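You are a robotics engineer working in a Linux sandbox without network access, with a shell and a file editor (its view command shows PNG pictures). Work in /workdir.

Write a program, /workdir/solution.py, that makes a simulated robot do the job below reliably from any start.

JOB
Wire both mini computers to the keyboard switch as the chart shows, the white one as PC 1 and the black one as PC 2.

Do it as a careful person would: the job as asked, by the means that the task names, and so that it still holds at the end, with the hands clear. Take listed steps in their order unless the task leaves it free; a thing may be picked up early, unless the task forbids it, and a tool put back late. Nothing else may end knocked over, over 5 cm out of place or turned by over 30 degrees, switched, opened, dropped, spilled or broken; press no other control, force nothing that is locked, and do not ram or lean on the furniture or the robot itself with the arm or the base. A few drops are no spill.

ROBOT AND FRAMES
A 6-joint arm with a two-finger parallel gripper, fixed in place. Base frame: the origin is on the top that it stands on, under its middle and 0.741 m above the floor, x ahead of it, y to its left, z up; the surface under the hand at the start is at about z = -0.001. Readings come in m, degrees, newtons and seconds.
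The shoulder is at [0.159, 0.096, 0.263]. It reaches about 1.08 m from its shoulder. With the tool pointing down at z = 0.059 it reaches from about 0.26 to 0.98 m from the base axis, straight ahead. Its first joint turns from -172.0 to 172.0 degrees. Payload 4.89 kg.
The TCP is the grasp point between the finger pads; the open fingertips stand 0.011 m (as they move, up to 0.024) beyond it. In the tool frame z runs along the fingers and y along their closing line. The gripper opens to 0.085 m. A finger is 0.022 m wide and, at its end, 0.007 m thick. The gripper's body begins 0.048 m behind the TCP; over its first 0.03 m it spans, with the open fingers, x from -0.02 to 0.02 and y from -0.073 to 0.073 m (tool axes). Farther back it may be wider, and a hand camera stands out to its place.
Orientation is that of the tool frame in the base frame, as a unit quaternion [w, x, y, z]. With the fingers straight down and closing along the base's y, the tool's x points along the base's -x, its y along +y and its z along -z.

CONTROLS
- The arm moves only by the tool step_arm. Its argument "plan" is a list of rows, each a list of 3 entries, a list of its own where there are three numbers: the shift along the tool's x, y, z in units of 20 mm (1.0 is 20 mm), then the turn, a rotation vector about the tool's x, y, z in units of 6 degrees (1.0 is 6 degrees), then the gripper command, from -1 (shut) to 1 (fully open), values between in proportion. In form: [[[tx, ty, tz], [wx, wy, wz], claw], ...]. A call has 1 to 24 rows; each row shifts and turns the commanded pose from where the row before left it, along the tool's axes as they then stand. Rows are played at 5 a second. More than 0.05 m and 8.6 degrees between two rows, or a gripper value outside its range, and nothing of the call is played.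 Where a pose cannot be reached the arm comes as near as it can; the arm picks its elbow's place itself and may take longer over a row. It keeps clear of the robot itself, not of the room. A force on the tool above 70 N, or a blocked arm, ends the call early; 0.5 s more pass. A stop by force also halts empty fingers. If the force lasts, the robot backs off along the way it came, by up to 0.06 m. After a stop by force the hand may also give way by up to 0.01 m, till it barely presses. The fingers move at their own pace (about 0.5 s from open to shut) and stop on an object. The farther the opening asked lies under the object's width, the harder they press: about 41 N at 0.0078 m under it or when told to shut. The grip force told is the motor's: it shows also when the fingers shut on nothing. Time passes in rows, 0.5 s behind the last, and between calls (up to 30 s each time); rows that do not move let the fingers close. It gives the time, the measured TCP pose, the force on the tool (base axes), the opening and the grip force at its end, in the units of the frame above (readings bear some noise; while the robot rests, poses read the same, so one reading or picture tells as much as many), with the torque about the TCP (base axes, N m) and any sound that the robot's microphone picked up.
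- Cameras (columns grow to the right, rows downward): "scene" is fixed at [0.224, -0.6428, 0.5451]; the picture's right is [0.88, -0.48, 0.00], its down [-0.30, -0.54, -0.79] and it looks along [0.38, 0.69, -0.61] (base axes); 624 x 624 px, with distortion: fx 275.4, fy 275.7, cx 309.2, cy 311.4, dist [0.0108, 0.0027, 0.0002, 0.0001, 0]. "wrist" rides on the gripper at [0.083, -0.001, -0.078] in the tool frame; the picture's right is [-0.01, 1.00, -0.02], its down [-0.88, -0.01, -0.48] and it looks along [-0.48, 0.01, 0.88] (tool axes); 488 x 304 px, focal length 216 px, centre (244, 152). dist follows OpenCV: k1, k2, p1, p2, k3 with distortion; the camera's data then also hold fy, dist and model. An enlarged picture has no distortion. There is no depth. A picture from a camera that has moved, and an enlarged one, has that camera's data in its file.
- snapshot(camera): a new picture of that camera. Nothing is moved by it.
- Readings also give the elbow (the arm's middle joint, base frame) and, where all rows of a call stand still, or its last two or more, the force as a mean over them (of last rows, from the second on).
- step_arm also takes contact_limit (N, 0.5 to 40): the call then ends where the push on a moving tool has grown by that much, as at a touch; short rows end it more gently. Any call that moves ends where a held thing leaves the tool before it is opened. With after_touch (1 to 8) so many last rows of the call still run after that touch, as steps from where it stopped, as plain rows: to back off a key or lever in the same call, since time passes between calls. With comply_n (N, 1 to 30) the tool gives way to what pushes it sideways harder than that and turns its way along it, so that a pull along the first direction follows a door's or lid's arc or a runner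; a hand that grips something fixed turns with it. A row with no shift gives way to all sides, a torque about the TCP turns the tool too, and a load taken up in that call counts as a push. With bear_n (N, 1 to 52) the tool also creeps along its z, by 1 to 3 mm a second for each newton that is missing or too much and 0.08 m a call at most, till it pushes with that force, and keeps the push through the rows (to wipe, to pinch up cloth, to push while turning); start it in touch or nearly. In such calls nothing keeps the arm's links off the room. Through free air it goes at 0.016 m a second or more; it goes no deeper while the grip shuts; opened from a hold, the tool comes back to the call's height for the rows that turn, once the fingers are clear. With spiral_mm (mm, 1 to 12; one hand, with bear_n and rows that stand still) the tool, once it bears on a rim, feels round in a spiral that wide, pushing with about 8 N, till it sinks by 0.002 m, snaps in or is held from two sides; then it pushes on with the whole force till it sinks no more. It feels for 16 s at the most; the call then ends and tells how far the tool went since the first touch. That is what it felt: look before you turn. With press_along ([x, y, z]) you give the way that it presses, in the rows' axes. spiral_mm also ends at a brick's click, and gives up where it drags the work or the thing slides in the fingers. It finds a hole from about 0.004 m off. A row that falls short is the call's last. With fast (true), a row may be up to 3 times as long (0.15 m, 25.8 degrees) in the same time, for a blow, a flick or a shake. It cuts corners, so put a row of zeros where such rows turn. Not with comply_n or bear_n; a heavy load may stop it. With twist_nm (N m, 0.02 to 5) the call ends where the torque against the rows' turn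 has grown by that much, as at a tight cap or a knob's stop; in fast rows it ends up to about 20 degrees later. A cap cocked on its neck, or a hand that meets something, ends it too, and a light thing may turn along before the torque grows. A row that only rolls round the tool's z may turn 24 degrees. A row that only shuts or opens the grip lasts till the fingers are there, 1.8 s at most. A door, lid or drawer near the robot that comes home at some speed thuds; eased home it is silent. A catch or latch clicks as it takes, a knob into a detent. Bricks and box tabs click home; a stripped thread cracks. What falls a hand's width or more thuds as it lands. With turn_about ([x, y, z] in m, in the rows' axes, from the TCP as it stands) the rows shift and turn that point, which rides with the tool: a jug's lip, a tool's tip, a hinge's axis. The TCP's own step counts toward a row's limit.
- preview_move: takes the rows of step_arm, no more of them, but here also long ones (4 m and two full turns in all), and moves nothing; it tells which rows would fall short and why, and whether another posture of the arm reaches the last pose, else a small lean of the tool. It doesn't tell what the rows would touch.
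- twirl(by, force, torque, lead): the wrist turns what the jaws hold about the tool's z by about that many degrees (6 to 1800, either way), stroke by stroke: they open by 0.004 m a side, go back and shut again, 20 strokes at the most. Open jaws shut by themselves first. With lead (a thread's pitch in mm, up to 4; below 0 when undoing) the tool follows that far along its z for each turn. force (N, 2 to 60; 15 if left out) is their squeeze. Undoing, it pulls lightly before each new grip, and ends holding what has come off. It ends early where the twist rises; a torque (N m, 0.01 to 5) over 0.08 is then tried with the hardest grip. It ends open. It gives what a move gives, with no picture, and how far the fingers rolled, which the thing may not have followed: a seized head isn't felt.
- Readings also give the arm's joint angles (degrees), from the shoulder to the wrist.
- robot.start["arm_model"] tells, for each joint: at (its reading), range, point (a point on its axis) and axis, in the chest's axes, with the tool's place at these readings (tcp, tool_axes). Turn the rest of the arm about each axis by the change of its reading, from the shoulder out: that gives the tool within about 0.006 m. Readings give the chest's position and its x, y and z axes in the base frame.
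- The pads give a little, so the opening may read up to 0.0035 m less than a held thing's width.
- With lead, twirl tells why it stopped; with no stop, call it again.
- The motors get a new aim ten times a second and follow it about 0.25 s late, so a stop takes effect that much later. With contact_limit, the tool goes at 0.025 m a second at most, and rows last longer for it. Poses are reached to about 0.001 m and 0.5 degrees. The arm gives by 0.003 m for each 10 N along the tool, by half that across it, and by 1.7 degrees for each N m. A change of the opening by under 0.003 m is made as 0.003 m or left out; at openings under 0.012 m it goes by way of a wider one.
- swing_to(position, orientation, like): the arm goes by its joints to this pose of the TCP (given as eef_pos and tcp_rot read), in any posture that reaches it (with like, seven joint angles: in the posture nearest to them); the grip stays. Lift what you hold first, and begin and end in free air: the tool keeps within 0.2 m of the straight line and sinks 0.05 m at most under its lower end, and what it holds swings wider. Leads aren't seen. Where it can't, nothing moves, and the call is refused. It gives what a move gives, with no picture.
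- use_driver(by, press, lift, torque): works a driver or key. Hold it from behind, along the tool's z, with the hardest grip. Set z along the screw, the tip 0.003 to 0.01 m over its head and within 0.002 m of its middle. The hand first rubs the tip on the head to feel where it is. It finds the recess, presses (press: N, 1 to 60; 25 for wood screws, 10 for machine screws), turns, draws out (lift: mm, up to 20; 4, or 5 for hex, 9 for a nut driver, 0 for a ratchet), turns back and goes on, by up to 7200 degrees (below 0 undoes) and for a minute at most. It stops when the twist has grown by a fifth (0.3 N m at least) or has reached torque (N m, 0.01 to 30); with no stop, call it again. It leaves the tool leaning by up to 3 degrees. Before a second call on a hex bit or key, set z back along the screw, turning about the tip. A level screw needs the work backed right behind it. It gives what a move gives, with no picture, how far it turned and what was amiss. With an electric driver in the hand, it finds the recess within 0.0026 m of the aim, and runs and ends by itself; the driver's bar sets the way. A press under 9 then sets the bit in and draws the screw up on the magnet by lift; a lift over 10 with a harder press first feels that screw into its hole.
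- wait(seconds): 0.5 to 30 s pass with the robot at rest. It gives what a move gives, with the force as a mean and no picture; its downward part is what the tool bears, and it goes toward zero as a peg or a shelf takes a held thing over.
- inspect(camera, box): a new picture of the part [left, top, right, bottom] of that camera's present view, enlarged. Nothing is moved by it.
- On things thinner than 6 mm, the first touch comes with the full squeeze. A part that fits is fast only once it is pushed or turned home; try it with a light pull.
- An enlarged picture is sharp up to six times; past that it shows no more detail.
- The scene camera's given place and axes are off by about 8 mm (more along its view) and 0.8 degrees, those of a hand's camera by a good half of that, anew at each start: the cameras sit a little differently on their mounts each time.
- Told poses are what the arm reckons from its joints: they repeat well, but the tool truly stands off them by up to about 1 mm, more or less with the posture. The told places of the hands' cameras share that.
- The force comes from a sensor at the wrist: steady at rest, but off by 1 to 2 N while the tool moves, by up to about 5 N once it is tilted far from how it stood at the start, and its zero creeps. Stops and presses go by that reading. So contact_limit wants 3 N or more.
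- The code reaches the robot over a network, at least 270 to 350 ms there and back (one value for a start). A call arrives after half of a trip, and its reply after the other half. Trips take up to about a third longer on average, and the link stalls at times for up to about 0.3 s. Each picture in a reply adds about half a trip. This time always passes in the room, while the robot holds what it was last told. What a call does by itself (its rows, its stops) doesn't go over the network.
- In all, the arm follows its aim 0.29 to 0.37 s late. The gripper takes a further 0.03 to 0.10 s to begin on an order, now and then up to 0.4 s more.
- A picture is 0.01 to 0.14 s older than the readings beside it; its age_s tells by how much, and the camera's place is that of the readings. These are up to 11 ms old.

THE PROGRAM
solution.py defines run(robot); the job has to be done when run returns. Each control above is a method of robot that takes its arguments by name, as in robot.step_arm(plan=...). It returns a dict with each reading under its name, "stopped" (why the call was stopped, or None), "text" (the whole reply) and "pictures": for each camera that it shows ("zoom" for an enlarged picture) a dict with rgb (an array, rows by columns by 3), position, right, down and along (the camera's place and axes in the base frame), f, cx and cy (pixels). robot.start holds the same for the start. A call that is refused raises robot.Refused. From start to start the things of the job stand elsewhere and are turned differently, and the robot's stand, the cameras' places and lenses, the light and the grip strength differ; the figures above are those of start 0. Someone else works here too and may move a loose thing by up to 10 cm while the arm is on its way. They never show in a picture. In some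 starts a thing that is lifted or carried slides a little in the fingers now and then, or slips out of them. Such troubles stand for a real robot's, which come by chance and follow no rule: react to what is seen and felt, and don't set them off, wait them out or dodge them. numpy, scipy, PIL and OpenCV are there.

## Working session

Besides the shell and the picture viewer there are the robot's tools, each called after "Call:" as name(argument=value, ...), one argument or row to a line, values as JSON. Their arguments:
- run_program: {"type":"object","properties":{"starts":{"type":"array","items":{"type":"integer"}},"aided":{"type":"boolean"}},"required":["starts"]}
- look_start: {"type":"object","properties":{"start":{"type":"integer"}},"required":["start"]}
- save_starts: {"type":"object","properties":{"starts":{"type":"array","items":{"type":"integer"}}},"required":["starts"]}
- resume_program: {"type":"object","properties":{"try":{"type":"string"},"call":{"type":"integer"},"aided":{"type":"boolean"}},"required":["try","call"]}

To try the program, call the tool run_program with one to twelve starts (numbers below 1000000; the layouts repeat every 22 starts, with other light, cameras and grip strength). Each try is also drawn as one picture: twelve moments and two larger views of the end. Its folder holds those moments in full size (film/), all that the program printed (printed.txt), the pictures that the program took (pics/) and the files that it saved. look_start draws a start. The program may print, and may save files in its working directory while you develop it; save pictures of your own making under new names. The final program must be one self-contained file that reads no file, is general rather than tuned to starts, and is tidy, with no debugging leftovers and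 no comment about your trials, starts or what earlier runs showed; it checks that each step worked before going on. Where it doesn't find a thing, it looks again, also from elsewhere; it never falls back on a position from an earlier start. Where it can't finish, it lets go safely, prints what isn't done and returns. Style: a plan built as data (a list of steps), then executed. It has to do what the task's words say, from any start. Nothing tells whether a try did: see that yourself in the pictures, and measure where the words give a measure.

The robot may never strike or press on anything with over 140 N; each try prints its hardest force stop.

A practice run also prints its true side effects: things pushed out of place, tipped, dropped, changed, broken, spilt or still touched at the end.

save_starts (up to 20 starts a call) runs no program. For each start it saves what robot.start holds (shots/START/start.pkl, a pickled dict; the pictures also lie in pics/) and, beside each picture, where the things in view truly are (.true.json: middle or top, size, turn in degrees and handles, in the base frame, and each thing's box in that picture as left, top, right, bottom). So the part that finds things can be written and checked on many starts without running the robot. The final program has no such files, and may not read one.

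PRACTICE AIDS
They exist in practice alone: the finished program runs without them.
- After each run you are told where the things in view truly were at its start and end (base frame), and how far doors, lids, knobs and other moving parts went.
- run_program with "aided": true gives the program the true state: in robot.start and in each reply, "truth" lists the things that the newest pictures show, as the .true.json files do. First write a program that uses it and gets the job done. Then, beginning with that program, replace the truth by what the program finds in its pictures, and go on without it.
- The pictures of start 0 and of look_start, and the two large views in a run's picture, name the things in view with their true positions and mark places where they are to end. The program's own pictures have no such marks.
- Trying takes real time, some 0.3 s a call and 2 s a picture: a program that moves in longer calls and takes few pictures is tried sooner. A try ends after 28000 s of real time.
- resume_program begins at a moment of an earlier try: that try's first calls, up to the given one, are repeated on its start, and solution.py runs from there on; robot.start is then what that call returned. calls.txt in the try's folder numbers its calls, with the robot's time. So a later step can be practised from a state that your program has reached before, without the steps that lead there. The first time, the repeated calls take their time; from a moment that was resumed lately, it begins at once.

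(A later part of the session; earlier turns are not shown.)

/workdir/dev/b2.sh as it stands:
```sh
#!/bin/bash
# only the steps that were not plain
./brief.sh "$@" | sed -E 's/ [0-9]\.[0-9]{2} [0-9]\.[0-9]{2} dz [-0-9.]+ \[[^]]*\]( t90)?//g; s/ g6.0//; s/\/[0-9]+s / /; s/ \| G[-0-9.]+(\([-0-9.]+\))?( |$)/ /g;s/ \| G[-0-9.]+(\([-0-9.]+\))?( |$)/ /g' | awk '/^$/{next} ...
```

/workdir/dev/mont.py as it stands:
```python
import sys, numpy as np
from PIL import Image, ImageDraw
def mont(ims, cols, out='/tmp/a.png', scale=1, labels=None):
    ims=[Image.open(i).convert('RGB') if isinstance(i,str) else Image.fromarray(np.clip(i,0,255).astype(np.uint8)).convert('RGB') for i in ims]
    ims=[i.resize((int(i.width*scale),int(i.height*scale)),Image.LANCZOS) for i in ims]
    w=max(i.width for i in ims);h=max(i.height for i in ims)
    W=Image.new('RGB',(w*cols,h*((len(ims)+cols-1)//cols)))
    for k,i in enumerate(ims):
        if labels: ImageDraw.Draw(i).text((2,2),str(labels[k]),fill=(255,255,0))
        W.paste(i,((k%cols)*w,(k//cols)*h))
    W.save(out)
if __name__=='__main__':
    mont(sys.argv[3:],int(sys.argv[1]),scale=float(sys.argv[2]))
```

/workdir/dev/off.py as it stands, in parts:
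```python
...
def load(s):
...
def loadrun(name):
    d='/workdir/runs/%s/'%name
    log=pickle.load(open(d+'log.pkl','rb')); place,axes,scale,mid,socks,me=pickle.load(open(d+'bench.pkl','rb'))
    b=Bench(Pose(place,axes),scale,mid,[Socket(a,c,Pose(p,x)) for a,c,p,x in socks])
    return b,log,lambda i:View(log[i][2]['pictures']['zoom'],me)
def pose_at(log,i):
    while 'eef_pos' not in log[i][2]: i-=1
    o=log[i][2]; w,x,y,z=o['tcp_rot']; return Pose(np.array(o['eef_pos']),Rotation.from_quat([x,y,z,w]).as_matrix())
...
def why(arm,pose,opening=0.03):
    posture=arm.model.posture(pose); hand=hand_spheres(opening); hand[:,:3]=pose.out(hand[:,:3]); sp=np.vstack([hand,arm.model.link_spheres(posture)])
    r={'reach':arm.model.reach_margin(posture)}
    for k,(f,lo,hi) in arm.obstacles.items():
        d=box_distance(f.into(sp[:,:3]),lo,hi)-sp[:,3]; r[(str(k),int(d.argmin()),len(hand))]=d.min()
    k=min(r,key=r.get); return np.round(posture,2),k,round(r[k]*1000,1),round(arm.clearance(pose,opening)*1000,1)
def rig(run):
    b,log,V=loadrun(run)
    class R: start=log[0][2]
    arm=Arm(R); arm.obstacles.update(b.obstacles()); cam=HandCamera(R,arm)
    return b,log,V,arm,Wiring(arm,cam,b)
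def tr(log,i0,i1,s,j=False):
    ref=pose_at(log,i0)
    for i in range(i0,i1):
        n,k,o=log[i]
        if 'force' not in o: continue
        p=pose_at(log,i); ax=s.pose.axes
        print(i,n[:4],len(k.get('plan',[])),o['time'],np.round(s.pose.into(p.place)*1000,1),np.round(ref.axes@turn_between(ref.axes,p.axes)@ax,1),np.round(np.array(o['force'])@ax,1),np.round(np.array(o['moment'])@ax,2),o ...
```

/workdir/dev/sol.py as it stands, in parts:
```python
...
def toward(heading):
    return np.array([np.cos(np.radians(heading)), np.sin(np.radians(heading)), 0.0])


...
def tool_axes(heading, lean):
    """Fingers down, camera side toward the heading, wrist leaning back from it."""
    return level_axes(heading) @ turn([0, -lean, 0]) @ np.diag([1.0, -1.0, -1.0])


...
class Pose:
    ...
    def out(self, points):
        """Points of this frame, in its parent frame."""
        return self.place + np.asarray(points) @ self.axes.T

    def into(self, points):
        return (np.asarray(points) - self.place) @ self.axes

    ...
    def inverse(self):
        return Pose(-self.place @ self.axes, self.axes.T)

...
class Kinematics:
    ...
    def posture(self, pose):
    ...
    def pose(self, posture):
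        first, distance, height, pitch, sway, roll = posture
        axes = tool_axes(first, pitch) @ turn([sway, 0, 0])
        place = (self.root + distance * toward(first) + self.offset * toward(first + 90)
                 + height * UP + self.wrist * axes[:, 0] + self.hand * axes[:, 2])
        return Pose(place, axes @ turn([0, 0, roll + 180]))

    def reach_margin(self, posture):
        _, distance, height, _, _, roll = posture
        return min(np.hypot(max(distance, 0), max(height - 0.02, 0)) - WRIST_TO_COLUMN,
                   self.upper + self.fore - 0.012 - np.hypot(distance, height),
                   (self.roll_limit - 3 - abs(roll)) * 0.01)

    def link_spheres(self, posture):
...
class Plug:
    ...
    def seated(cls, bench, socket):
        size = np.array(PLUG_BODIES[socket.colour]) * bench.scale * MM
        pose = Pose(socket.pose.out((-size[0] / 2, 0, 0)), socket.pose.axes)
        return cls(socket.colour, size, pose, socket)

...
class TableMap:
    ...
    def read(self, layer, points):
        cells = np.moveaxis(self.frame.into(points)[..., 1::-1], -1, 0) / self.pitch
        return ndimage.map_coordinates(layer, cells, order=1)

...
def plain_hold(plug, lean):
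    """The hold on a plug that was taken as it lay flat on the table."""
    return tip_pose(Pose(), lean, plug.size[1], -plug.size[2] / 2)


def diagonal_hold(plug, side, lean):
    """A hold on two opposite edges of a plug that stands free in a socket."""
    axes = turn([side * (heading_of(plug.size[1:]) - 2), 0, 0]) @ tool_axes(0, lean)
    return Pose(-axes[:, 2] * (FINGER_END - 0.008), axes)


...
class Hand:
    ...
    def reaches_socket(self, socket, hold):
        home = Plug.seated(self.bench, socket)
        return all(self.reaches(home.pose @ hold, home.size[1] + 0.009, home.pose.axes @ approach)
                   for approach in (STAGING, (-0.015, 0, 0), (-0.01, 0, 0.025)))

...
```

```bash
cd /workdir/dev; W=400 ./b2.sh 030_start{10,11,13,14,15,16,17,18,19,20} | grep -v title; cut -c1-230 ../runs/030_start21/out.txt | grep -v 'survey\|touch\|order' | sed -n 1,42p
```

```text
# 030_start10
L12/22* L12/19* L24/20* 178 video white: C184[-0.313 -0.085] 8 L36 <188 short ]> touch18.1 <188 !! something lay under a finger>
197 video white: C203[-0.313 -0.085] 8 <203 free up 0.028 [-0.309 -0.113 -0.305 -0.14]> <212 aside [-0.259 -0.104]> C228[-0.256 -0.068] -7 L36 h-0.27 h0.22 P0.5/34*@0.,0.9 G-0.3
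L12/23* L12/15* 337 move_aside video PC 1: C343[-0.137 -0.163] -53 L12 h-0.11 <351 aside [-0.151 -0.076]>
L36/16* 398 video PC 1: C404[-0.149 -0.068] -11 L12 h-0.06 h-0.19 P0.1/27*@0.3,1. G-0.2 | G0.5 | G0.5 <459 END 8>

# 030_start11
L50/15* 107 USB white: C113[-0.123 -0.09] 7 <113 free up 0.027 [-0.12 -0.116 -0.117 -0.142]> <122 aside [-0.152 -0.264]> C138[-0.17 -0.234] 46 L40 h0.46 h0.43 P1.0/15*@0.2,0. G-1.1
L12/14* L12/14* L12/11* 280 move_aside USB PC 2: C286[0.176 -0.157] 18 L12 h0.21 <294 aside [0.136 -0.106]>
L12/14* L12/12* 379 USB PC 2: C385[0.137 -0.099] 2 L12 h0.15 h0.09 P0.1/11*@0.3,0.2 G-0.1 | G0.7 | G-0.3 <440 END 8>

# 030_start13
L12/5* L12/6* L36/7* 185 video black: C191[0.015 -0.075] -1 <191 free up 0.1 [0.021 -0.172 0.132 -0.198]> C217[0.065 -0.128] 42 L12 h0.42 h-0.60 P-0.5/4*@-0.5,-0.7 G0.7
L12/6* L12/5* L12/4* 362 USB white: C368[-0.15 -0.059] 4 L36 h0.05 h0.13 P-0.2/7*@0.,0.2 G0.4 | G0.7 | G0.8 <422 END 8>

# 030_start14
L36/18* L12/13* L12/12* L12/17* L12/13* L12/19* L18/18* 326 video white: C332[-0.31 -0.08] 66 L36 h-0.03 h0.12 P-0.7/24*@0.3,-0.2 G0.3 | G0.3 | G0.2 <388 END 8>

# 030_start15
L12/6* L36/5* L12/7* L36/6* L12/5* 257 move_aside video black: C263[0.082 -0.16] 59 L12 h-0.09 <271 aside [0.152 -0.076]>
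L12/5* L12/7* 358 video black: C364[0.153 -0.073] 14 L12 h0.02 h-0.27 P0.6/6*@-0.3,-1.4 G0.9 | G0.9 | G1.2 <420 END 8>

# 030_start16
L12/9* L18/10* L36/11* L12/9* L12/10* 260 USB white: C266[-0.157 -0.007] -5 L40 g4.0 h0.07 h-0.41 P6.7/20@0.2,0.4 P-1.9/56@1.1,-0.7 h-0.00? G-5.8?0.23 G4.4?0.04 <313 !! the socket is empty>
L36/9* L12/11* 398 video black: C404[0.111 -0.015] 14 L50 g2.5 h0.55 h0.50 P-0.8/10*@-0.3,-0.2 G0.8 | G0.8 | G0.8 <460 END 8>

# 030_start17
L12/19* L12/26* L12/22* L36/20* L12/13* 258 video white: C264[-0.315 -0.001] 39 <264 free up 0.043 [-0.29 -0.03 -0.273 -0.107]> C290[-0.289 -0.071] 36 L36 h0.02 h0.22 P-0.8/17*@-0.5,-0.3 G0.5
L18/12* 361 video black: C367[0.131 -0.047] 9 L12 h0.24 h-0.06 P-0.9/21*@-0.1,-0.3 G0.9 | G0.9 | G-0.5 <422 END 8>

# 030_start18
L12/12* L12/15* L12/11* L12/11* 217 USB PC 2: C223[0.177 -0.104] 21 <223 free up 0.066 [0.199 -0.161 0.266 -0.207]> C249[0.206 -0.161] 56 L12 h0.21 h0.53 P-1.9/11*@-0.8,0.9 G0.8
282 video PC 1: C288[-0.244 -0.069] -87 <288 free up 0 [-0.244 -0.069 -0.244 -0.069]> <296 aside [-0.238 -0.154]> C313[-0.227 -0.145] -41 L12 h0.26 h1.28 <324 aside [-0.223 -0.183]> <329 !! the plug slid in the fingers>
L36/12* L12/14* 412 video white: C418[-0.243 -0.119] 42 L36 h0.17 h0.26 P-0.7/12*@-0.4,0.5 G0.4 | G0.9 | G0.1 <474 END 8>

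# 030_start19
L12/7* L36/5* L36/5* L12/5* L12/6* L12/5* L12/5* 332 USB black: C338[0.293 -0.076] -38 L12 h0.81 h-0.20 P-0.4/5*@-0.4,0.3 G0.5 | G0.7 | G0.7 <393 END 8>

# 030_start20
L12/11* L12/12* L12/9* L12/12* L12/11* 256 video PC 1: C262[-0.218 -0.113] -13 <262 free up 0.043 [-0.226 -0.152 -0.196 -0.254]> C288[-0.18 -0.206] -22 L12 h0.14 h-0.41 P-0.5/13*@0.,-0.4 G0.4
320 USB white: C326[-0.178 -0.161] 57 <326 free up 0 [-0.178 -0.161 -0.178 -0.161]> <334 aside [-0.182 -0.072]> C350[-0.185 -0.062] 18 L36 h0.45 h-0.32 P0.5/10*@-0.,0.3 G0.5
382 video white: C388[-0.249 -0.116] 57 L36 h0.14 h0.13 P0.2/10*@-0.1,0.2 G0.3 | G0.5 | G0.4 <444 END 8>
[3 8] title 0.16
[5 18] title 0.42
[7 28] title 0.83
[64 109] bench [ 0.4386 -0.0546 -0.005 ] 0.45 0.9396 [-0.74 -0.69  5.87  0.03 -0.41  0.1 ]
[69 119] == connect the video socket of the white computer
[75 134] close [-0.242 -0.191] -57 1.39 0.91 dz -0.4 [2.9 0.4 0.1] 
[75 134] free up 0 [-0.242 -0.191 -0.242 -0.191]
[83 156] aside [-0.228 -0.153] 
[100 198] close [-0.24  -0.158] -18 1.39 0.91 dz 0.4 [2.3 0.2 0. ] 
[100 198] grasp L50 g6.0
[106 212] grip rise -0.1 F0.8 open 19.6 (19.7) 91N
[107 212] hand 0.37 0.83 
[111 226] hand -0.33 0.91 
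[120 246] push 7.8/2,-0,1 5.0/8,2,2 3.9/11,3,-1 1.0/11,3,2* 0.9/10,0,-1* -0.4/13,3,1*
[121 247] at [0.2 0.1 0.4]
[129 269] heard: pop
[132 273] hand 0.64 0.73 
[135 283] hand 0.02 0.73 
[140 294] stopped: stopped in row 6: the force on the tool passed its limit at 70 N (the readings are from af [-13.6, -6.0, -58.6]
[140 294] push 5.9/1,0,-3
[141 296] at [-5.5  0.8  0.6]
[142 296] hand -0.66 0.77 
[144 302] aside [-0.148 -0.076] 
[149 322] !! the plug did not go in
[158 334] == connect the video socket of the white computer
[164 348] close [-0.148 -0.07 ] -21 1.34 0.87 dz 0.8 [2.5 3.3 0. ] 
[164 348] free up 0.067 [-0.165 -0.131 -0.202 -0.26 ]
[190 408] close [-0.18  -0.199] -37 1.40 0.92 dz -0.1 [2.6 0.3 0.1] 
[190 408] grasp L36 g4.0
[196 421] grip rise 0.2 F0.6 open 19.6 (19.7) 91N
[197 421] hand 0.24 0.95 
[201 434] hand -0.57 0.95 
[209 451] push 7.0/2,-1,-0 5.7/10,3,2 4.5/13,3,1 0.7/11,2,1* 0.4/13,2,-2*
[210 453] at [-0.6  0.2  0.4]
[218 474] heard: pop
[221 478] hand -0.72 0.83 
[224 488] hand 0.15 0.83 
[229 499] stopped: stopped in row 5: the force on the tool passed its limit at 70 N (the readings are from af [4.1, -7.9, 30.4]
[229 499] push 6.8/1,-0,-2
[230 500] at [-6.8  0.5 -0.3]
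[235 508] stopped: stopped in row 6: the force on the tool passed its limit at 70 N (the readings are from af [-12.6, -4.2, -51.6]
[235 508] push 6.9/1,1,4
```

```bash
cd /workdir/dev; cut -c1-230 ../runs/030_start21/out.txt | grep 'push\|stopped' | sed -E 's/the force on the tool passed its limit at 70 N \(the readings are from af//' | sed -n 5,40p; python3 - <<'E'
from off import *
b,log,V,arm,w=rig('030_start21')
s=b.sockets[0]
print(s.pose.place, b.frame.into(np.zeros(3)))
tr(log,135,143,s,True)
p=pose_at(log,139); print(why(arm,p,0.03)); h=Plug.seated(b,s).pose.inverse()@p; print(np.round(h.axes,2))
print(log[140][2]['text'])
mont([V(135).rgb,V(111).rgb],2,scale=0.8)
b,log,V,arm,w=rig('029_start44'); s=b.sockets[0]; print(s.pose.place, b.frame.into(np.zeros(3))); tr(log,108,116,s,True); print(why(arm,pose_at(log,112),0.03))
E
```

```text
[229 499] stopped: stopped in row 5:  [4.1, -7.9, 30.4]
[229 499] push 6.8/1,-0,-2
[235 508] stopped: stopped in row 6:  [-12.6, -4.2, -51.6]
[235 508] push 6.9/1,1,4
[242 523] push 7.6/6,2,-0 7.5/14,1,-3 7.4/20,2,-3
[249 536] push 7.8/5,-0,-1 7.6/14,0,-2 7.5/20,1,-4
[257 550] push 7.7/4,0,-0 7.5/13,1,-2 7.4/18,2,-3 7.4/21,2,-4
[301 652] push 7.4/2,-1,-1 5.7/7,2,-1 4.3/11,2,1 1.1/10,2,1 -0.5/13,2,-2* -0.4/14,3,1*
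[321 700] stopped: stopped in row 7: the force on the tool passed its limit at 79 N (the readings are from af [-8.0, -2.7, -21.0]
[321 700] push 6.6/2,0,-0
[322 701] stopped: stopped in row 2: the force on the tool passed its limit at 71 N (the readings are from af [2.3, -7.3, 2.6]
[323 702] stopped: stopped in row 2:  [-6.0, -0.9, -20.4]
[400 868] push 7.2/2,0,1 5.3/7,-0,-1 3.7/11,2,-2 0.9/12,2,1* 0.7/12,3,-2* 0.4/14,3,-3*
[420 916] stopped: stopped in row 6: the force on the tool passed its limit at 86 N (the readings are from af [4.4, -4.9, 13.3]
[420 916] push 7.1/3,0,-4
[421 918] stopped: stopped in row 2:  [1.5, -6.0, -3.9]
[427 930] push 8.0/3,-0,-1 7.8/13,1,1 7.7/20,5,-1
[434 942] push 8.0/3,-0,-1 7.8/14,1,-3 7.7/19,1,-4
[441 955] push 8.1/4,1,0 8.0/14,0,-2 7.9/20,1,-3
[448 968] push 7.9/3,1,0 7.7/13,2,-2 7.6/20,3,1
[492 1068] push 7.5/3,-0,-1 5.8/9,0,-2 4.0/11,3,-2 -0.1/11,2,-3* -0.2/9,0,-2* -0.3/14,1,-3*
[512 1116] stopped: stopped in row 7: the force on the tool passed its limit at 83 N (the readings are from af [1.0, -1.2, 9.1]
[512 1116] push 6.8/1,-1,-2
[518 1127] stopped: stopped in row 7:  [4.0, -5.5, 9.8]
[518 1127] push 6.6/1,0,1
[525 1140] push 7.2/2,0,-0 7.3/13,1,-2 7.1/19,4,-3
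[533 1154] push 7.4/3,0,-1 7.3/13,1,2 7.2/19,1,1 7.1/22,1,-0
[541 1169] push 7.3/3,0,0 7.1/13,1,-2 7.0/19,2,-4 7.0/21,2,-1
[585 1269] push 7.4/3,-0,0 5.8/8,3,2 4.0/12,3,2 0.9/12,3,1* 0.7/11,0,-1* 0.7/13,0,1*
[640 1396] push 6.9/1,1,-0 5.4/9,3,-0 3.5/11,3,-1 1.0/14,3,0 0.2/15,3,1 -1.4/18,3,0*
[679 1477] push 7.0/2,-0,0 5.3/7,2,-1 3.8/10,2,-2 1.2/10,1,-2 -0.7/11,2,-2* -0.7/12,2,-2* -0.7/15,2,-2*
[716 1553] push 7.5/3,0,-0 6.1/8,1,-2 3.9/12,4,1 3.7/15,4,1 -0.2/17,3,-1*
[754 1634] push 7.5/1,-0,-1 5.2/9,3,-1 3.0/11,3,-1 0.6/11,3,-1 -0.7/12,3,-1* -0.8/16,3,-1*
[792 1713] push 7.8/3,0,-0 5.8/9,3,-0 4.4/11,2,-1 1.2/12,2,-2 1.0/16,2,-2 -0.7/18,4,-2*
[830 1792] push 7.0/1,-0,-1 5.2/8,3,-1 3.4/10,1,-1 0.6/9,1,-1 -1.3/11,1,-1* -1.3/14,1,-1*
[869 1871] push 7.1/0,-0,2 5.2/9,3,0 3.4/11,2,-0 -0.2/11,2,2* -0.3/11,2,1* -0.4/13,3,3* -0.5/16,2,-1*
[ 0.1813 -0.0562  0.0328] [-0.4382  0.058   0.005 ]
136 step 9 286.9 [-36.7  -6.4  13.3] [0. 0. 0.] [-1.9  0.1 -0.2] [ 0.05 -0.12 -0.19] 0.0228 [-62.9, 10.9, 0.0, 155.9, 137.2, 104.9, 35.2]
137 step 1 288.3 [-31.4  -7.1  13.3] [0. 0. 0.] [-2.   0.1 -0.1] [ 0.05 -0.16 -0.21] 0.0228 [-62.3, 10.6, 0.0, 156.4, 137.2, 104.6, 35.7]
138 wait 0 289.7 [-31.4  -7.   13.3] [0. 0. 0.] [-1.4 -0.1 -0.1] [ 0.07 -0.09 -0.16] 0.0228 [-62.3, 10.6, 0.0, 156.4, 137.2, 104.6, 35.7]
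139 step 7 292.3 [-26.6  -6.7  13.4] [-0.6  0.3  0.1] [-3.2 -0.5 -2.2] [ 0.05 -0.02 -0.14] 0.0228 [-62.1, 9.9, 0.0, 157.2, 137.8, 104.2, 35.7]
140 step 6 294.3 [-26.1  -6.2  14.3] [-0.2  0.   0.1] [ -5.9  13.6 -58.6] [-0.12  1.28  0.  ] 0.0224 [-62.0, 9.7, 0.0, 157.0, 137.0, 104.3, 35.9]
141 step 1 296.2 [-26.2  -6.2  14.1] [-0.2 -0.2  0. ] [-5.8  2.3 -0.6] [ 0.07 -0.09 -0.08] 0.0228 [-62.1, 9.8, 0.0, 156.9, 136.9, 104.2, 35.7]
(array([-62.09,   0.16,   0.04, -29.22, -14.17,  35.67]), ('plate', 14, 61), np.float64(7.4), np.float64(7.4))
[[ 0.95 -0.    0.31]
 [-0.14 -0.89  0.44]
 [ 0.27 -0.46 -0.85]]
time: 294.3
eef_pos: [0.1877, -0.0822, 0.0471]
tcp_rot: [-0.275, 0.702, 0.654, -0.06]
force: [-13.6, -6.0, -58.6]
mean force: [-1.06, -4.87, -4.0]
moment: [-1.28, -0.13, 0.0]
opening: 0.0224
gripper_force: 91.3
joint angles: [-62.0, 9.7, 0.0, 157.0, 137.0, 104.3, 35.9]
elbow: [0.1, -0.0599, 0.6821]
joints allow a turn about the tool's z of: [140.0, -210.0]
chest position: [-0.0001, -0.0002, 0.2629]
chest axes: [[1.0, 0.0, -0.0002], [0.0, 1.0, 0.0003], [0.0002, -0.0003, 1.0]]
stops so far: 1, the hardest at 70 N
stopped in row 6: the force on the tool passed its limit at 70 N (the readings are from after the stop); the commanded pose is now the measured one
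[ 0.2066 -0.0837  0.0361] [-0.4686  0.0734  0.0009]
108 step 1 196.6 [-32.1  -6.7  12.3] [0. 0. 0.] [-0.1 -0.3 -0.9] [ 0.05 -0.05  0.  ] 0.0224 [-65.4, 14.1, 0.0, 148.5, 128.1, 100.6, 37.4]
109 wait 0 198.0 [-32.1  -6.7  12.4] [0. 0. 0.] [-0.1 -0.5 -0.9] [ 0.08 -0.06  0.01] 0.0224 [-65.4, 14.1, 0.0, 148.5, 128.1, 100.6, 37.4]
110 step 7 200.4 [-28.4  -7.   13. ] [0. 0. 0.] [-2.3 -0.8  0.3] [ 0.1  -0.    0.06] 0.0224 [-65.0, 13.8, 0.0, 148.7, 127.9, 100.4, 37.7]
111 step 7 202.9 [-26.4  -7.3  13.4] [-0.   0.5  0.2] [-5.9  1.  -0.7] [0.11 0.06 0.13] 0.0224 [-64.6, 13.5, 0.0, 149.0, 128.2, 100.4, 38.0]
112 step 6 205.1 [-23.6  -6.6  13. ] [0.1 0.4 0.2] [-5.9  0.8 -3.4] [0.11 0.14 0.13] 0.0224 [-64.4, 13.4, 0.0, 149.4, 128.4, 100.4, 38.3]
113 step 6 207.4 [-21.3  -6.9  13. ] [0.1 0.5 0.5] [-6.4 -3.8 21.4] [ 0.27 -0.41  0.09] 0.0224 [-63.9, 13.5, 0.0, 149.4, 128.3, 100.3, 38.5]
114 step 5 209.4 [-21.1  -7.   13.1] [0.2 0.8 0.8] [-12.4  -3.1  22.6] [ 0.26 -0.34  0.18] 0.0224 [-63.6, 13.3, 0.0, 149.6, 128.6, 100.5, 38.6]
115 step 4 211.3 [-21.   -7.1  13.4] [0.1 1.1 0.9] [-12.7   5.1 -19.2] [0.05 0.71 0.36] 0.0224 [-63.5, 13.1, 0.0, 149.7, 128.7, 100.5, 38.7]
(array([-64.45,   0.21,   0.04, -34.48, -10.35,  38.24]), ('0', 22, 61), np.float64(6.5), np.float64(6.5))
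```

View /workdir/runs/030_start21/film.png

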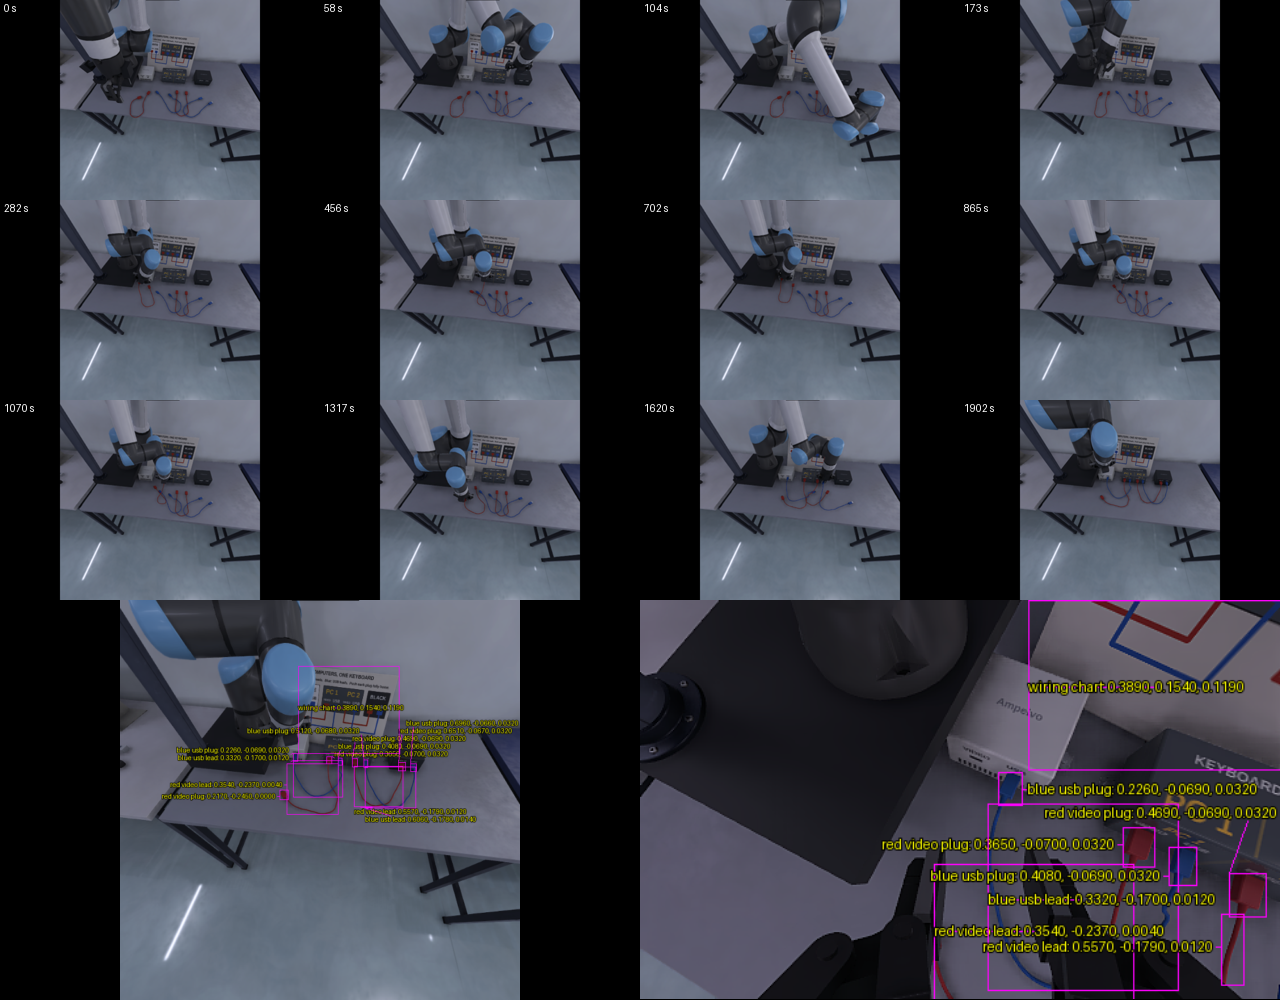

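```bash
cd /workdir/dev; cat > t8.py <<'E'
from off import *
import glob,os,re
rows=[]
for d in sorted(glob.glob('/workdir/runs/0[23]*_start*')):
    if not os.path.exists(d+'/bench.pkl') or not os.path.exists(d+'/out.txt') or d.split('/')[-1]<'020': continue
    try: b,log,V,arm,w=rig(os.path.basename(d))
    except Exception as e: continue
    m=arm.model
    for i,tr_ in re.findall(r'\[(\d+) \d+\] push (.*)',open(d+'/out.txt').read()):
        i=int(i); n=len(tr_.split()); 
        if min(float(x.split('/')[0]) for x in tr_.split())>6.3 and not log[i][2]['stopped']: continue
        amp=[70 if o['stopped'] else abs(o['force'][2]-o['mean force'][2]) for _,_,o in log[i-n+1:i+1] if o.get('mean force') or o['stopped']]
        p=pose_at(log,i); po=m.posture(p); sp=m.link_spheres(po)[:,:3]; out=toward(po[0]); side=toward(po[0]+90)
        tip=p.place+toward(b.inward)*0.025
        link=tool_axes(po[0],po[3])[:,0]
        l=[(tip-m.root)@out,(tip-sp[5])@out,(tip-sp[10])@out,np.cross(link,tip-sp[12])[2]]
        rows.append((os.path.basename(d),i,max(amp),np.mean(amp),*l,po[1],log[i][2]['opening']))
pickle.dump(rows,open('chat.pkl','wb'))
E
python3 t8.py; python3 - <<'E'
import pickle,numpy as np
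rows=pickle.load(open('/workdir/dev/chat.pkl','rb'))
c=lambda r:np.sqrt(r[4]**2+r[5]**2+4*(r[6]**2+r[7]**2))
rows.sort(key=c); print(len(rows))
for k,r in enumerate(rows):
    if k<25 or r[2]>4: print(k,r[0],r[1],'amp %.0f %.0f'%r[2:4],np.round(r[4:8],2),'c %.2f'%c(r),'wd %.2f'%r[8],'op %.0f'%(r[9]*1000))
E
```

```text
333
0 030_start21 512 amp 70 70 [ 0.11  0.04 -0.05 -0.04] c 0.17 wd 0.16 op 23
1 030_start21 518 amp 70 70 [ 0.11  0.03 -0.05 -0.04] c 0.17 wd 0.16 op 22
2 030_start21 321 amp 70 70 [ 0.11  0.04 -0.05 -0.04] c 0.17 wd 0.16 op 22
3 030_start21 229 amp 70 70 [ 0.11  0.04 -0.05 -0.04] c 0.17 wd 0.16 op 22
4 030_start21 420 amp 70 70 [ 0.11  0.03 -0.05 -0.04] c 0.17 wd 0.16 op 22
5 030_start21 235 amp 70 70 [ 0.11  0.03 -0.05 -0.04] c 0.18 wd 0.16 op 22
6 030_start21 140 amp 70 70 [ 0.11  0.04 -0.05 -0.04] c 0.18 wd 0.16 op 22
7 026_start0 438 amp 8 2 [ 0.12  0.09 -0.04  0.03] c 0.19 wd 0.16 op 16
8 028_start26 171 amp 12 2 [ 0.09  0.04 -0.08  0.02] c 0.19 wd 0.17 op 20
9 026_start4 131 amp 0 0 [ 0.09  0.05 -0.08  0.02] c 0.19 wd 0.17 op 20
10 029_start26 138 amp 13 3 [ 0.09  0.04 -0.08  0.02] c 0.19 wd 0.17 op 20
11 028_start25 137 amp 1 0 [ 0.14  0.08 -0.02  0.05] c 0.20 wd 0.16 op 9
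12 029_start48 127 amp 2 1 [ 0.09  0.04 -0.08  0.02] c 0.20 wd 0.17 op 20
13 026_start7 171 amp 0 0 [ 0.12  0.08 -0.04  0.05] c 0.20 wd 0.17 op 20
14 026_start0 116 amp 11 4 [ 0.14  0.06 -0.05 -0.03] c 0.20 wd 0.19 op 22
15 026_start2 307 amp 1 0 [ 0.11  0.08 -0.05  0.05] c 0.20 wd 0.16 op 16
16 028_start22 115 amp 0 0 [ 0.14  0.06 -0.05 -0.03] c 0.20 wd 0.20 op 22
17 026_start4 201 amp 17 4 [ 0.13  0.1  -0.04  0.04] c 0.20 wd 0.17 op 16
18 026_start3 91 amp 7 2 [ 0.12  0.06 -0.05  0.06] c 0.20 wd 0.17 op 20
19 030_start10 250 amp 7 1 [ 0.11  0.04 -0.08  0.03] c 0.20 wd 0.18 op 20
20 030_start19 129 amp 1 0 [ 0.1   0.04 -0.07  0.05] c 0.20 wd 0.17 op 21
21 029_start46 154 amp 1 0 [ 0.06  0.01 -0.09  0.03] c 0.21 wd 0.16 op 20
22 026_start2 155 amp 5 1 [ 0.06  0.01 -0.1   0.03] c 0.21 wd 0.16 op 20
23 029_start46 191 amp 4 1 [ 0.11  0.06 -0.07  0.05] c 0.21 wd 0.18 op 16
24 029_start29 206 amp 9 4 [ 0.12  0.05 -0.07  0.05] c 0.21 wd 0.19 op 20
25 028_start24 195 amp 10 2 [ 0.11  0.06 -0.07  0.05] c 0.21 wd 0.18 op 16
28 029_start47 91 amp 9 3 [ 0.12  0.03 -0.07  0.06] c 0.21 wd 0.18 op 20
29 029_start44 115 amp 24 11 [ 0.14  0.04 -0.07 -0.03] c 0.21 wd 0.21 op 22
32 028_start25 115 amp 19 3 [ 0.12  0.05 -0.06  0.06] c 0.21 wd 0.18 op 20
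59 026_start9 343 amp 34 11 [0.18 0.12 0.02 0.06] c 0.25 wd 0.16 op 20
68 026_start7 411 amp 70 70 [0.19 0.14 0.02 0.06] c 0.26 wd 0.17 op 16
71 026_start7 425 amp 25 4 [0.2  0.14 0.03 0.05] c 0.27 wd 0.16 op 16
81 026_start3 129 amp 15 6 [0.21 0.14 0.05 0.05] c 0.29 wd 0.16 op 16
93 026_start9 380 amp 8 3 [0.25 0.16 0.05 0.05] c 0.33 wd 0.20 op 16
100 026_start0 399 amp 12 6 [0.29 0.18 0.05 0.05] c 0.37 wd 0.24 op 20
101 029_start44 400 amp 35 7 [0.29 0.18 0.05 0.05] c 0.37 wd 0.24 op 20
105 028_start26 325 amp 30 7 [0.31 0.19 0.05 0.05] c 0.39 wd 0.26 op 20
106 029_start48 164 amp 18 6 [0.31 0.19 0.05 0.05] c 0.39 wd 0.26 op 20
107 029_start26 179 amp 32 6 [0.31 0.19 0.05 0.05] c 0.39 wd 0.26 op 20
109 029_start46 228 amp 6 2 [0.31 0.19 0.06 0.06] c 0.40 wd 0.25 op 20
111 030_start10 424 amp 26 10 [0.33 0.2  0.05 0.06] c 0.42 wd 0.27 op 20
113 029_start30 245 amp 23 7 [0.34 0.2  0.05 0.05] c 0.42 wd 0.29 op 21
116 028_start30 251 amp 13 7 [0.34 0.2  0.05 0.05] c 0.42 wd 0.29 op 21
117 028_start22 192 amp 8 5 [0.34 0.21 0.05 0.05] c 0.42 wd 0.28 op 16
118 026_start0 186 amp 13 5 [0.34 0.21 0.05 0.05] c 0.42 wd 0.28 op 16
119 029_start49 433 amp 14 2 [0.32 0.2  0.07 0.06] c 0.42 wd 0.26 op 20
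121 030_start11 268 amp 15 7 [0.33 0.21 0.07 0.06] c 0.43 wd 0.26 op 20
122 026_start6 267 amp 14 5 [0.34 0.2  0.07 0.06] c 0.44 wd 0.27 op 20
133 029_start29 319 amp 18 6 [0.36 0.21 0.06 0.06] c 0.45 wd 0.30 op 20
135 030_start12 453 amp 22 5 [0.36 0.22 0.05 0.06] c 0.45 wd 0.31 op 21
```

```bash
cd /workdir/dev; python3 - <<'E'
from off import *
for run in ('030_start21','029_start44'):
  b,log,V,arm,w=rig(run); m=arm.model
  s=b.sockets[0]; home=Plug.seated(b,s)
  def lev(p):
    po=m.posture(p); sp=m.link_spheres(po)[:,:3]; out=toward(po[0]); tip=s.pose.place; link=tool_axes(po[0],po[3])[:,0]
    return np.round([(tip-m.root)@out,(tip-sp[5])@out,(tip-sp[10])@out,np.cross(link,tip-sp[12])[2]],2)
  for name,f in (('plain',lambda l:plain_hold(home,l)),('diag+',lambda l:diagonal_hold(home,1,l))):
    for l in (0,12,24,32,40,50,60,70):
        p=home.pose@f(l); y=why(arm,p,0.029)
        print(run,name,l,y[0][:5],y[1],y[2],y[3],'reach %.0f'%(m.reach_margin(m.posture(p))*1000),lev(p),w.hand.reaches_socket(s,f(l)),w.hand.reaches_socket(b.sockets[2],f(l)))
print(log[0][2]['arm_model']['range'])
E
```

```text
030_start21 plain 0 [-102.02   -0.05    0.03   -0.      0.  ] ('7', 63, 61) -156.7 -156.7 reach -140 [ 0.03  0.41  0.08 -0.  ] False False
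030_start21 plain 12 [-95.75   0.02   0.05 -11.93  -1.29] reach -118.4 -118.4 reach -118 [ 0.04  0.24  0.03 -0.01] False True
030_start21 plain 24 [-93.85   0.08   0.05 -23.94  -1.75] reach -65.9 -65.9 reach -66 [ 0.05  0.1  -0.03 -0.01] False True
030_start21 plain 32 [-93.17   0.12   0.05 -31.95  -1.92] reach -29.1 -29.1 reach -29 [ 0.05  0.04 -0.07 -0.01] False True
030_start21 plain 40 [-92.72   0.16   0.04 -39.96  -2.03] ('plate', 16, 61) -21.5 -21.5 reach 7 [ 0.05 -0.01 -0.11 -0.01] False True
030_start21 plain 50 [-92.34   0.2    0.02 -49.97  -2.13] ('plate', 17, 61) -26.7 -26.7 reach 51 [ 0.05 -0.08 -0.15 -0.01] False True
030_start21 plain 60 [-92.09   0.24  -0.01 -59.98  -2.2 ] ('plate', 18, 61) -26.2 -26.2 reach 91 [ 0.05 -0.14 -0.19 -0.01] False True
030_start21 plain 70 [-91.94   0.28  -0.04 -69.98  -2.24] ('plate', 31, 61) -26.8 -26.8 reach 127 [ 0.05 -0.19 -0.22 -0.  ] False True
030_start21 diag+ 0 [-48.2    0.12   0.03 -19.16 -20.45] reach -31.3 -31.3 reach -31 [ 0.12  0.06  0.   -0.08] False False
030_start21 diag+ 12 [-57.03   0.14   0.04 -25.89 -15.79] reach -5.6 -5.6 reach -6 [ 0.11  0.05 -0.03 -0.06] False True
030_start21 diag+ 24 [-64.4    0.17   0.03 -34.17 -12.24] ('0', 22, 61) 4.5 4.5 reach 25 [ 0.1   0.02 -0.07 -0.04] True True
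030_start21 diag+ 32 [-68.65   0.2    0.03 -40.27 -10.35] ('0', 48, 61) 5.5 5.5 reach 48 [ 0.1  -0.01 -0.1  -0.03] True True
030_start21 diag+ 40 [-72.47   0.22   0.02 -46.69  -8.75] ('plate', 17, 61) 2.5 2.5 reach 70 [ 0.09 -0.05 -0.13 -0.02] False True
030_start21 diag+ 50 [-76.81   0.25  -0.   -55.02  -7.06] ('plate', 18, 61) -3.2 -3.2 reach 99 [ 0.08 -0.1  -0.17 -0.02] False True
030_start21 diag+ 60 [-80.78   0.27  -0.03 -63.6   -5.63] ('plate', 18, 61) -9.2 -9.2 reach 124 [ 0.07 -0.15 -0.2  -0.01] False True
030_start21 diag+ 70 [-84.53   0.3   -0.06 -72.33  -4.38] ('plate', 18, 61) -15.7 -15.7 reach 146 [ 0.07 -0.2  -0.23 -0.01] False True
029_start44 plain 0 [-83.84   0.02   0.03   0.     0.  ] reach -129.7 -129.7 reach -130 [0.1  0.1  0.08 0.  ] False False
029_start44 plain 12 [-86.87   0.06   0.05 -11.93   1.31] reach -79.5 -79.5 reach -80 [0.09 0.16 0.03 0.01] False True
029_start44 plain 24 [-88.41   0.12   0.06 -23.93   1.94] reach -27.4 -27.4 reach -27 [ 0.09  0.1  -0.03  0.01] False True
029_start44 plain 32 [-89.04   0.15   0.05 -31.93   2.2 ] ('plate', 17, 61) -5.3 -5.3 reach 7 [ 0.09  0.06 -0.07  0.01] False True
029_start44 plain 40 [-89.49   0.19   0.04 -39.94   2.38] ('plate', 18, 61) -6.4 -6.4 reach 42 [ 0.09  0.01 -0.11  0.01] False True
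029_start44 plain 50 [-89.89   0.23   0.02 -49.95   2.53] ('plate', 18, 61) -12.2 -12.2 reach 83 [ 0.08 -0.05 -0.15  0.01] False True
029_start44 plain 60 [-90.15   0.27  -0.   -59.97   2.63] ('plate', 18, 61) -12.6 -12.6 reach 123 [ 0.08 -0.11 -0.19  0.01] False True
029_start44 plain 70 [-90.32   0.31  -0.04 -69.98   2.7 ] ('plate', 18, 61) -12.8 -12.8 reach 157 [ 0.08 -0.16 -0.22  0.  ] False True
029_start44 diag+ 0 [-49.46   0.16   0.04 -19.98 -19.66] ('0', 58, 61) -7.0 -7.0 reach 9 [ 0.16  0.08  0.   -0.07] False False
029_start44 diag+ 12 [-57.4    0.18   0.04 -26.68 -14.34] ('0', 22, 61) 2.2 2.2 reach 35 [ 0.15  0.07 -0.03 -0.05] False True
029_start44 diag+ 24 [-64.25   0.21   0.04 -34.79 -10.1 ] ('0', 22, 61) 3.5 3.5 reach 65 [ 0.14  0.04 -0.08 -0.03] True True
029_start44 diag+ 32 [-68.28   0.24   0.03 -40.76  -7.75] ('0', 22, 61) 4.5 4.5 reach 86 [ 0.13  0.01 -0.1  -0.02] True True
029_start44 diag+ 40 [-71.96   0.26   0.02 -47.05  -5.72] ('0', 22, 61) 5.6 5.6 reach 108 [ 0.12 -0.02 -0.13 -0.01] True True
029_start44 diag+ 50 [-76.15   0.28   0.   -55.25  -3.53] ('0', 22, 61) 7.1 7.1 reach 134 [ 0.12 -0.07 -0.17 -0.01] True True
029_start44 diag+ 60 [-80.     0.31  -0.02 -63.72  -1.66] ('0', 22, 61) 8.6 8.6 reach 158 [ 0.11 -0.12 -0.2  -0.  ] True True
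029_start44 diag+ 70 [-83.6    0.33  -0.05 -72.38  -0.02] ('plate', 18, 61) 3.5 3.5 reach 179 [ 0.1  -0.16 -0.23  0.  ] False True
[[-170.0, 170.0], [-95.0, 112.0], [0.0, 0.0], [2.0, 164.0], [-66.0, 273.0], [-170.0, 170.0], [-175.0, 175.0]]
```

```bash
cd /workdir/dev; cut -c1-330 ../runs/030_start16/out.txt | grep -v 'survey\|order' | sed -n '/\[266/,/\[313/p'; grep 'hand ' ../runs/030_start12/out.txt | awk '{printf "%s %s %s; ", $1,$4,$5}'; python3 - <<'E'
from off import *
import re
b,log,V=loadrun('030_start16')
ins=[i for i in range(264,316) if log[i][0]=='inspect']; print(ins)
ims=[V(i).rgb for i in ins[:6]]
b,log,V=loadrun('030_start12')
h=[(int(i),float(s)) for i,s in re.findall(r'\[(\d+) \d+\] hand \S+ (\S+)',open('/workdir/runs/030_start12/out.txt').read())]
bad=[k for k,(i,s) in enumerate(h) if s<0.6]
sel=[h[k][0] for k in (bad[0]-1,bad[0],bad[0]+1)] if bad else [i for i,s in h[:3]]
ims+=[V(i).rgb for i in sel]
mont(ims,3,scale=0.8,labels=ins[:6]+sel)
E
```

```text
[266 513] close [-0.157 -0.007] -5 1.38 0.90 dz 0.2 [ 3.5 -2.8 -0.4] 
[266 513] grasp L40 g4.0
[269 522] touch -0.2 F0.1
[272 526] grip rise 0.4 F-0.6 open 16.0 (16.1) 22N
[273 526] hand 0.07 1.00 
[277 536] hand -0.41 1.00 
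[285 552] push 7.7/3,1,-1 7.4/11,3,-2 7.1/16,4,-0 6.9/18,3,3 6.7/20,4,3
[286 554] at [-7.3  0.2  0.4]
[302 587] push 7.3/2,1,-0 6.9/10,1,-2 6.3/17,3,-0 5.6/20,4,4 3.5/20,4,5 0.8/20,2,6 -1.6/22,2,6 -1.7/27,2,5 -1.8/35,2,-0 -1.8/41,5,-2 -1.9/47,5,1 -1.9/54,5,-2 -1.9/56,8,-3
[303 590] at [ 1.3  1.1 -0.7]
[304 590] hand -0.00 0.07 
[310 603] gap [-5.8  1.8] 0.23 
[313 608] gap [4.4 3.5] 0.04 
[78 0.17 0.96; [82 0.03 1.00; [116 0.50 0.83; [120 0.06 0.83; [178 0.73 0.77; [182 -0.11 0.59; [209 0.46 0.59; [213 0.06 0.59; [240 0.24 0.68; [244 0.23 0.59; [271 0.02 1.00; [275 0.55 1.00; [310 -0.51 0.92; [314 0.27 1.00; [347 0.00 0.00; [351 0.67 0.59; [378 0.50 0.59; [382 0.19 0.59; [409 0.44 0.73; [413 -0.14 0.59; [440 0.10 0.96; [444 0.83 1.00; [478 0.25 0.59; [482 0.12 0.59; [509 0.18 0.73; [513 0.27 0.68; [547 0.72 0.95; [551 0.21 0.59; [578 0.45 0.59; [582 0.25 0.59; [609 0.63 0.68; [613 0.12 0.59; [640 0.63 0.59; [644 0.47 0.59; [671 0.67 0.59; [675 0.91 0.82; [710 0.61 0.59; [714 0.02 0.59; [776 0.43 0.59; [780 0.51 0.59; [807 0.49 0.59; [811 0.69 1.00; [266, 273, 277, 304, 310, 313]
```

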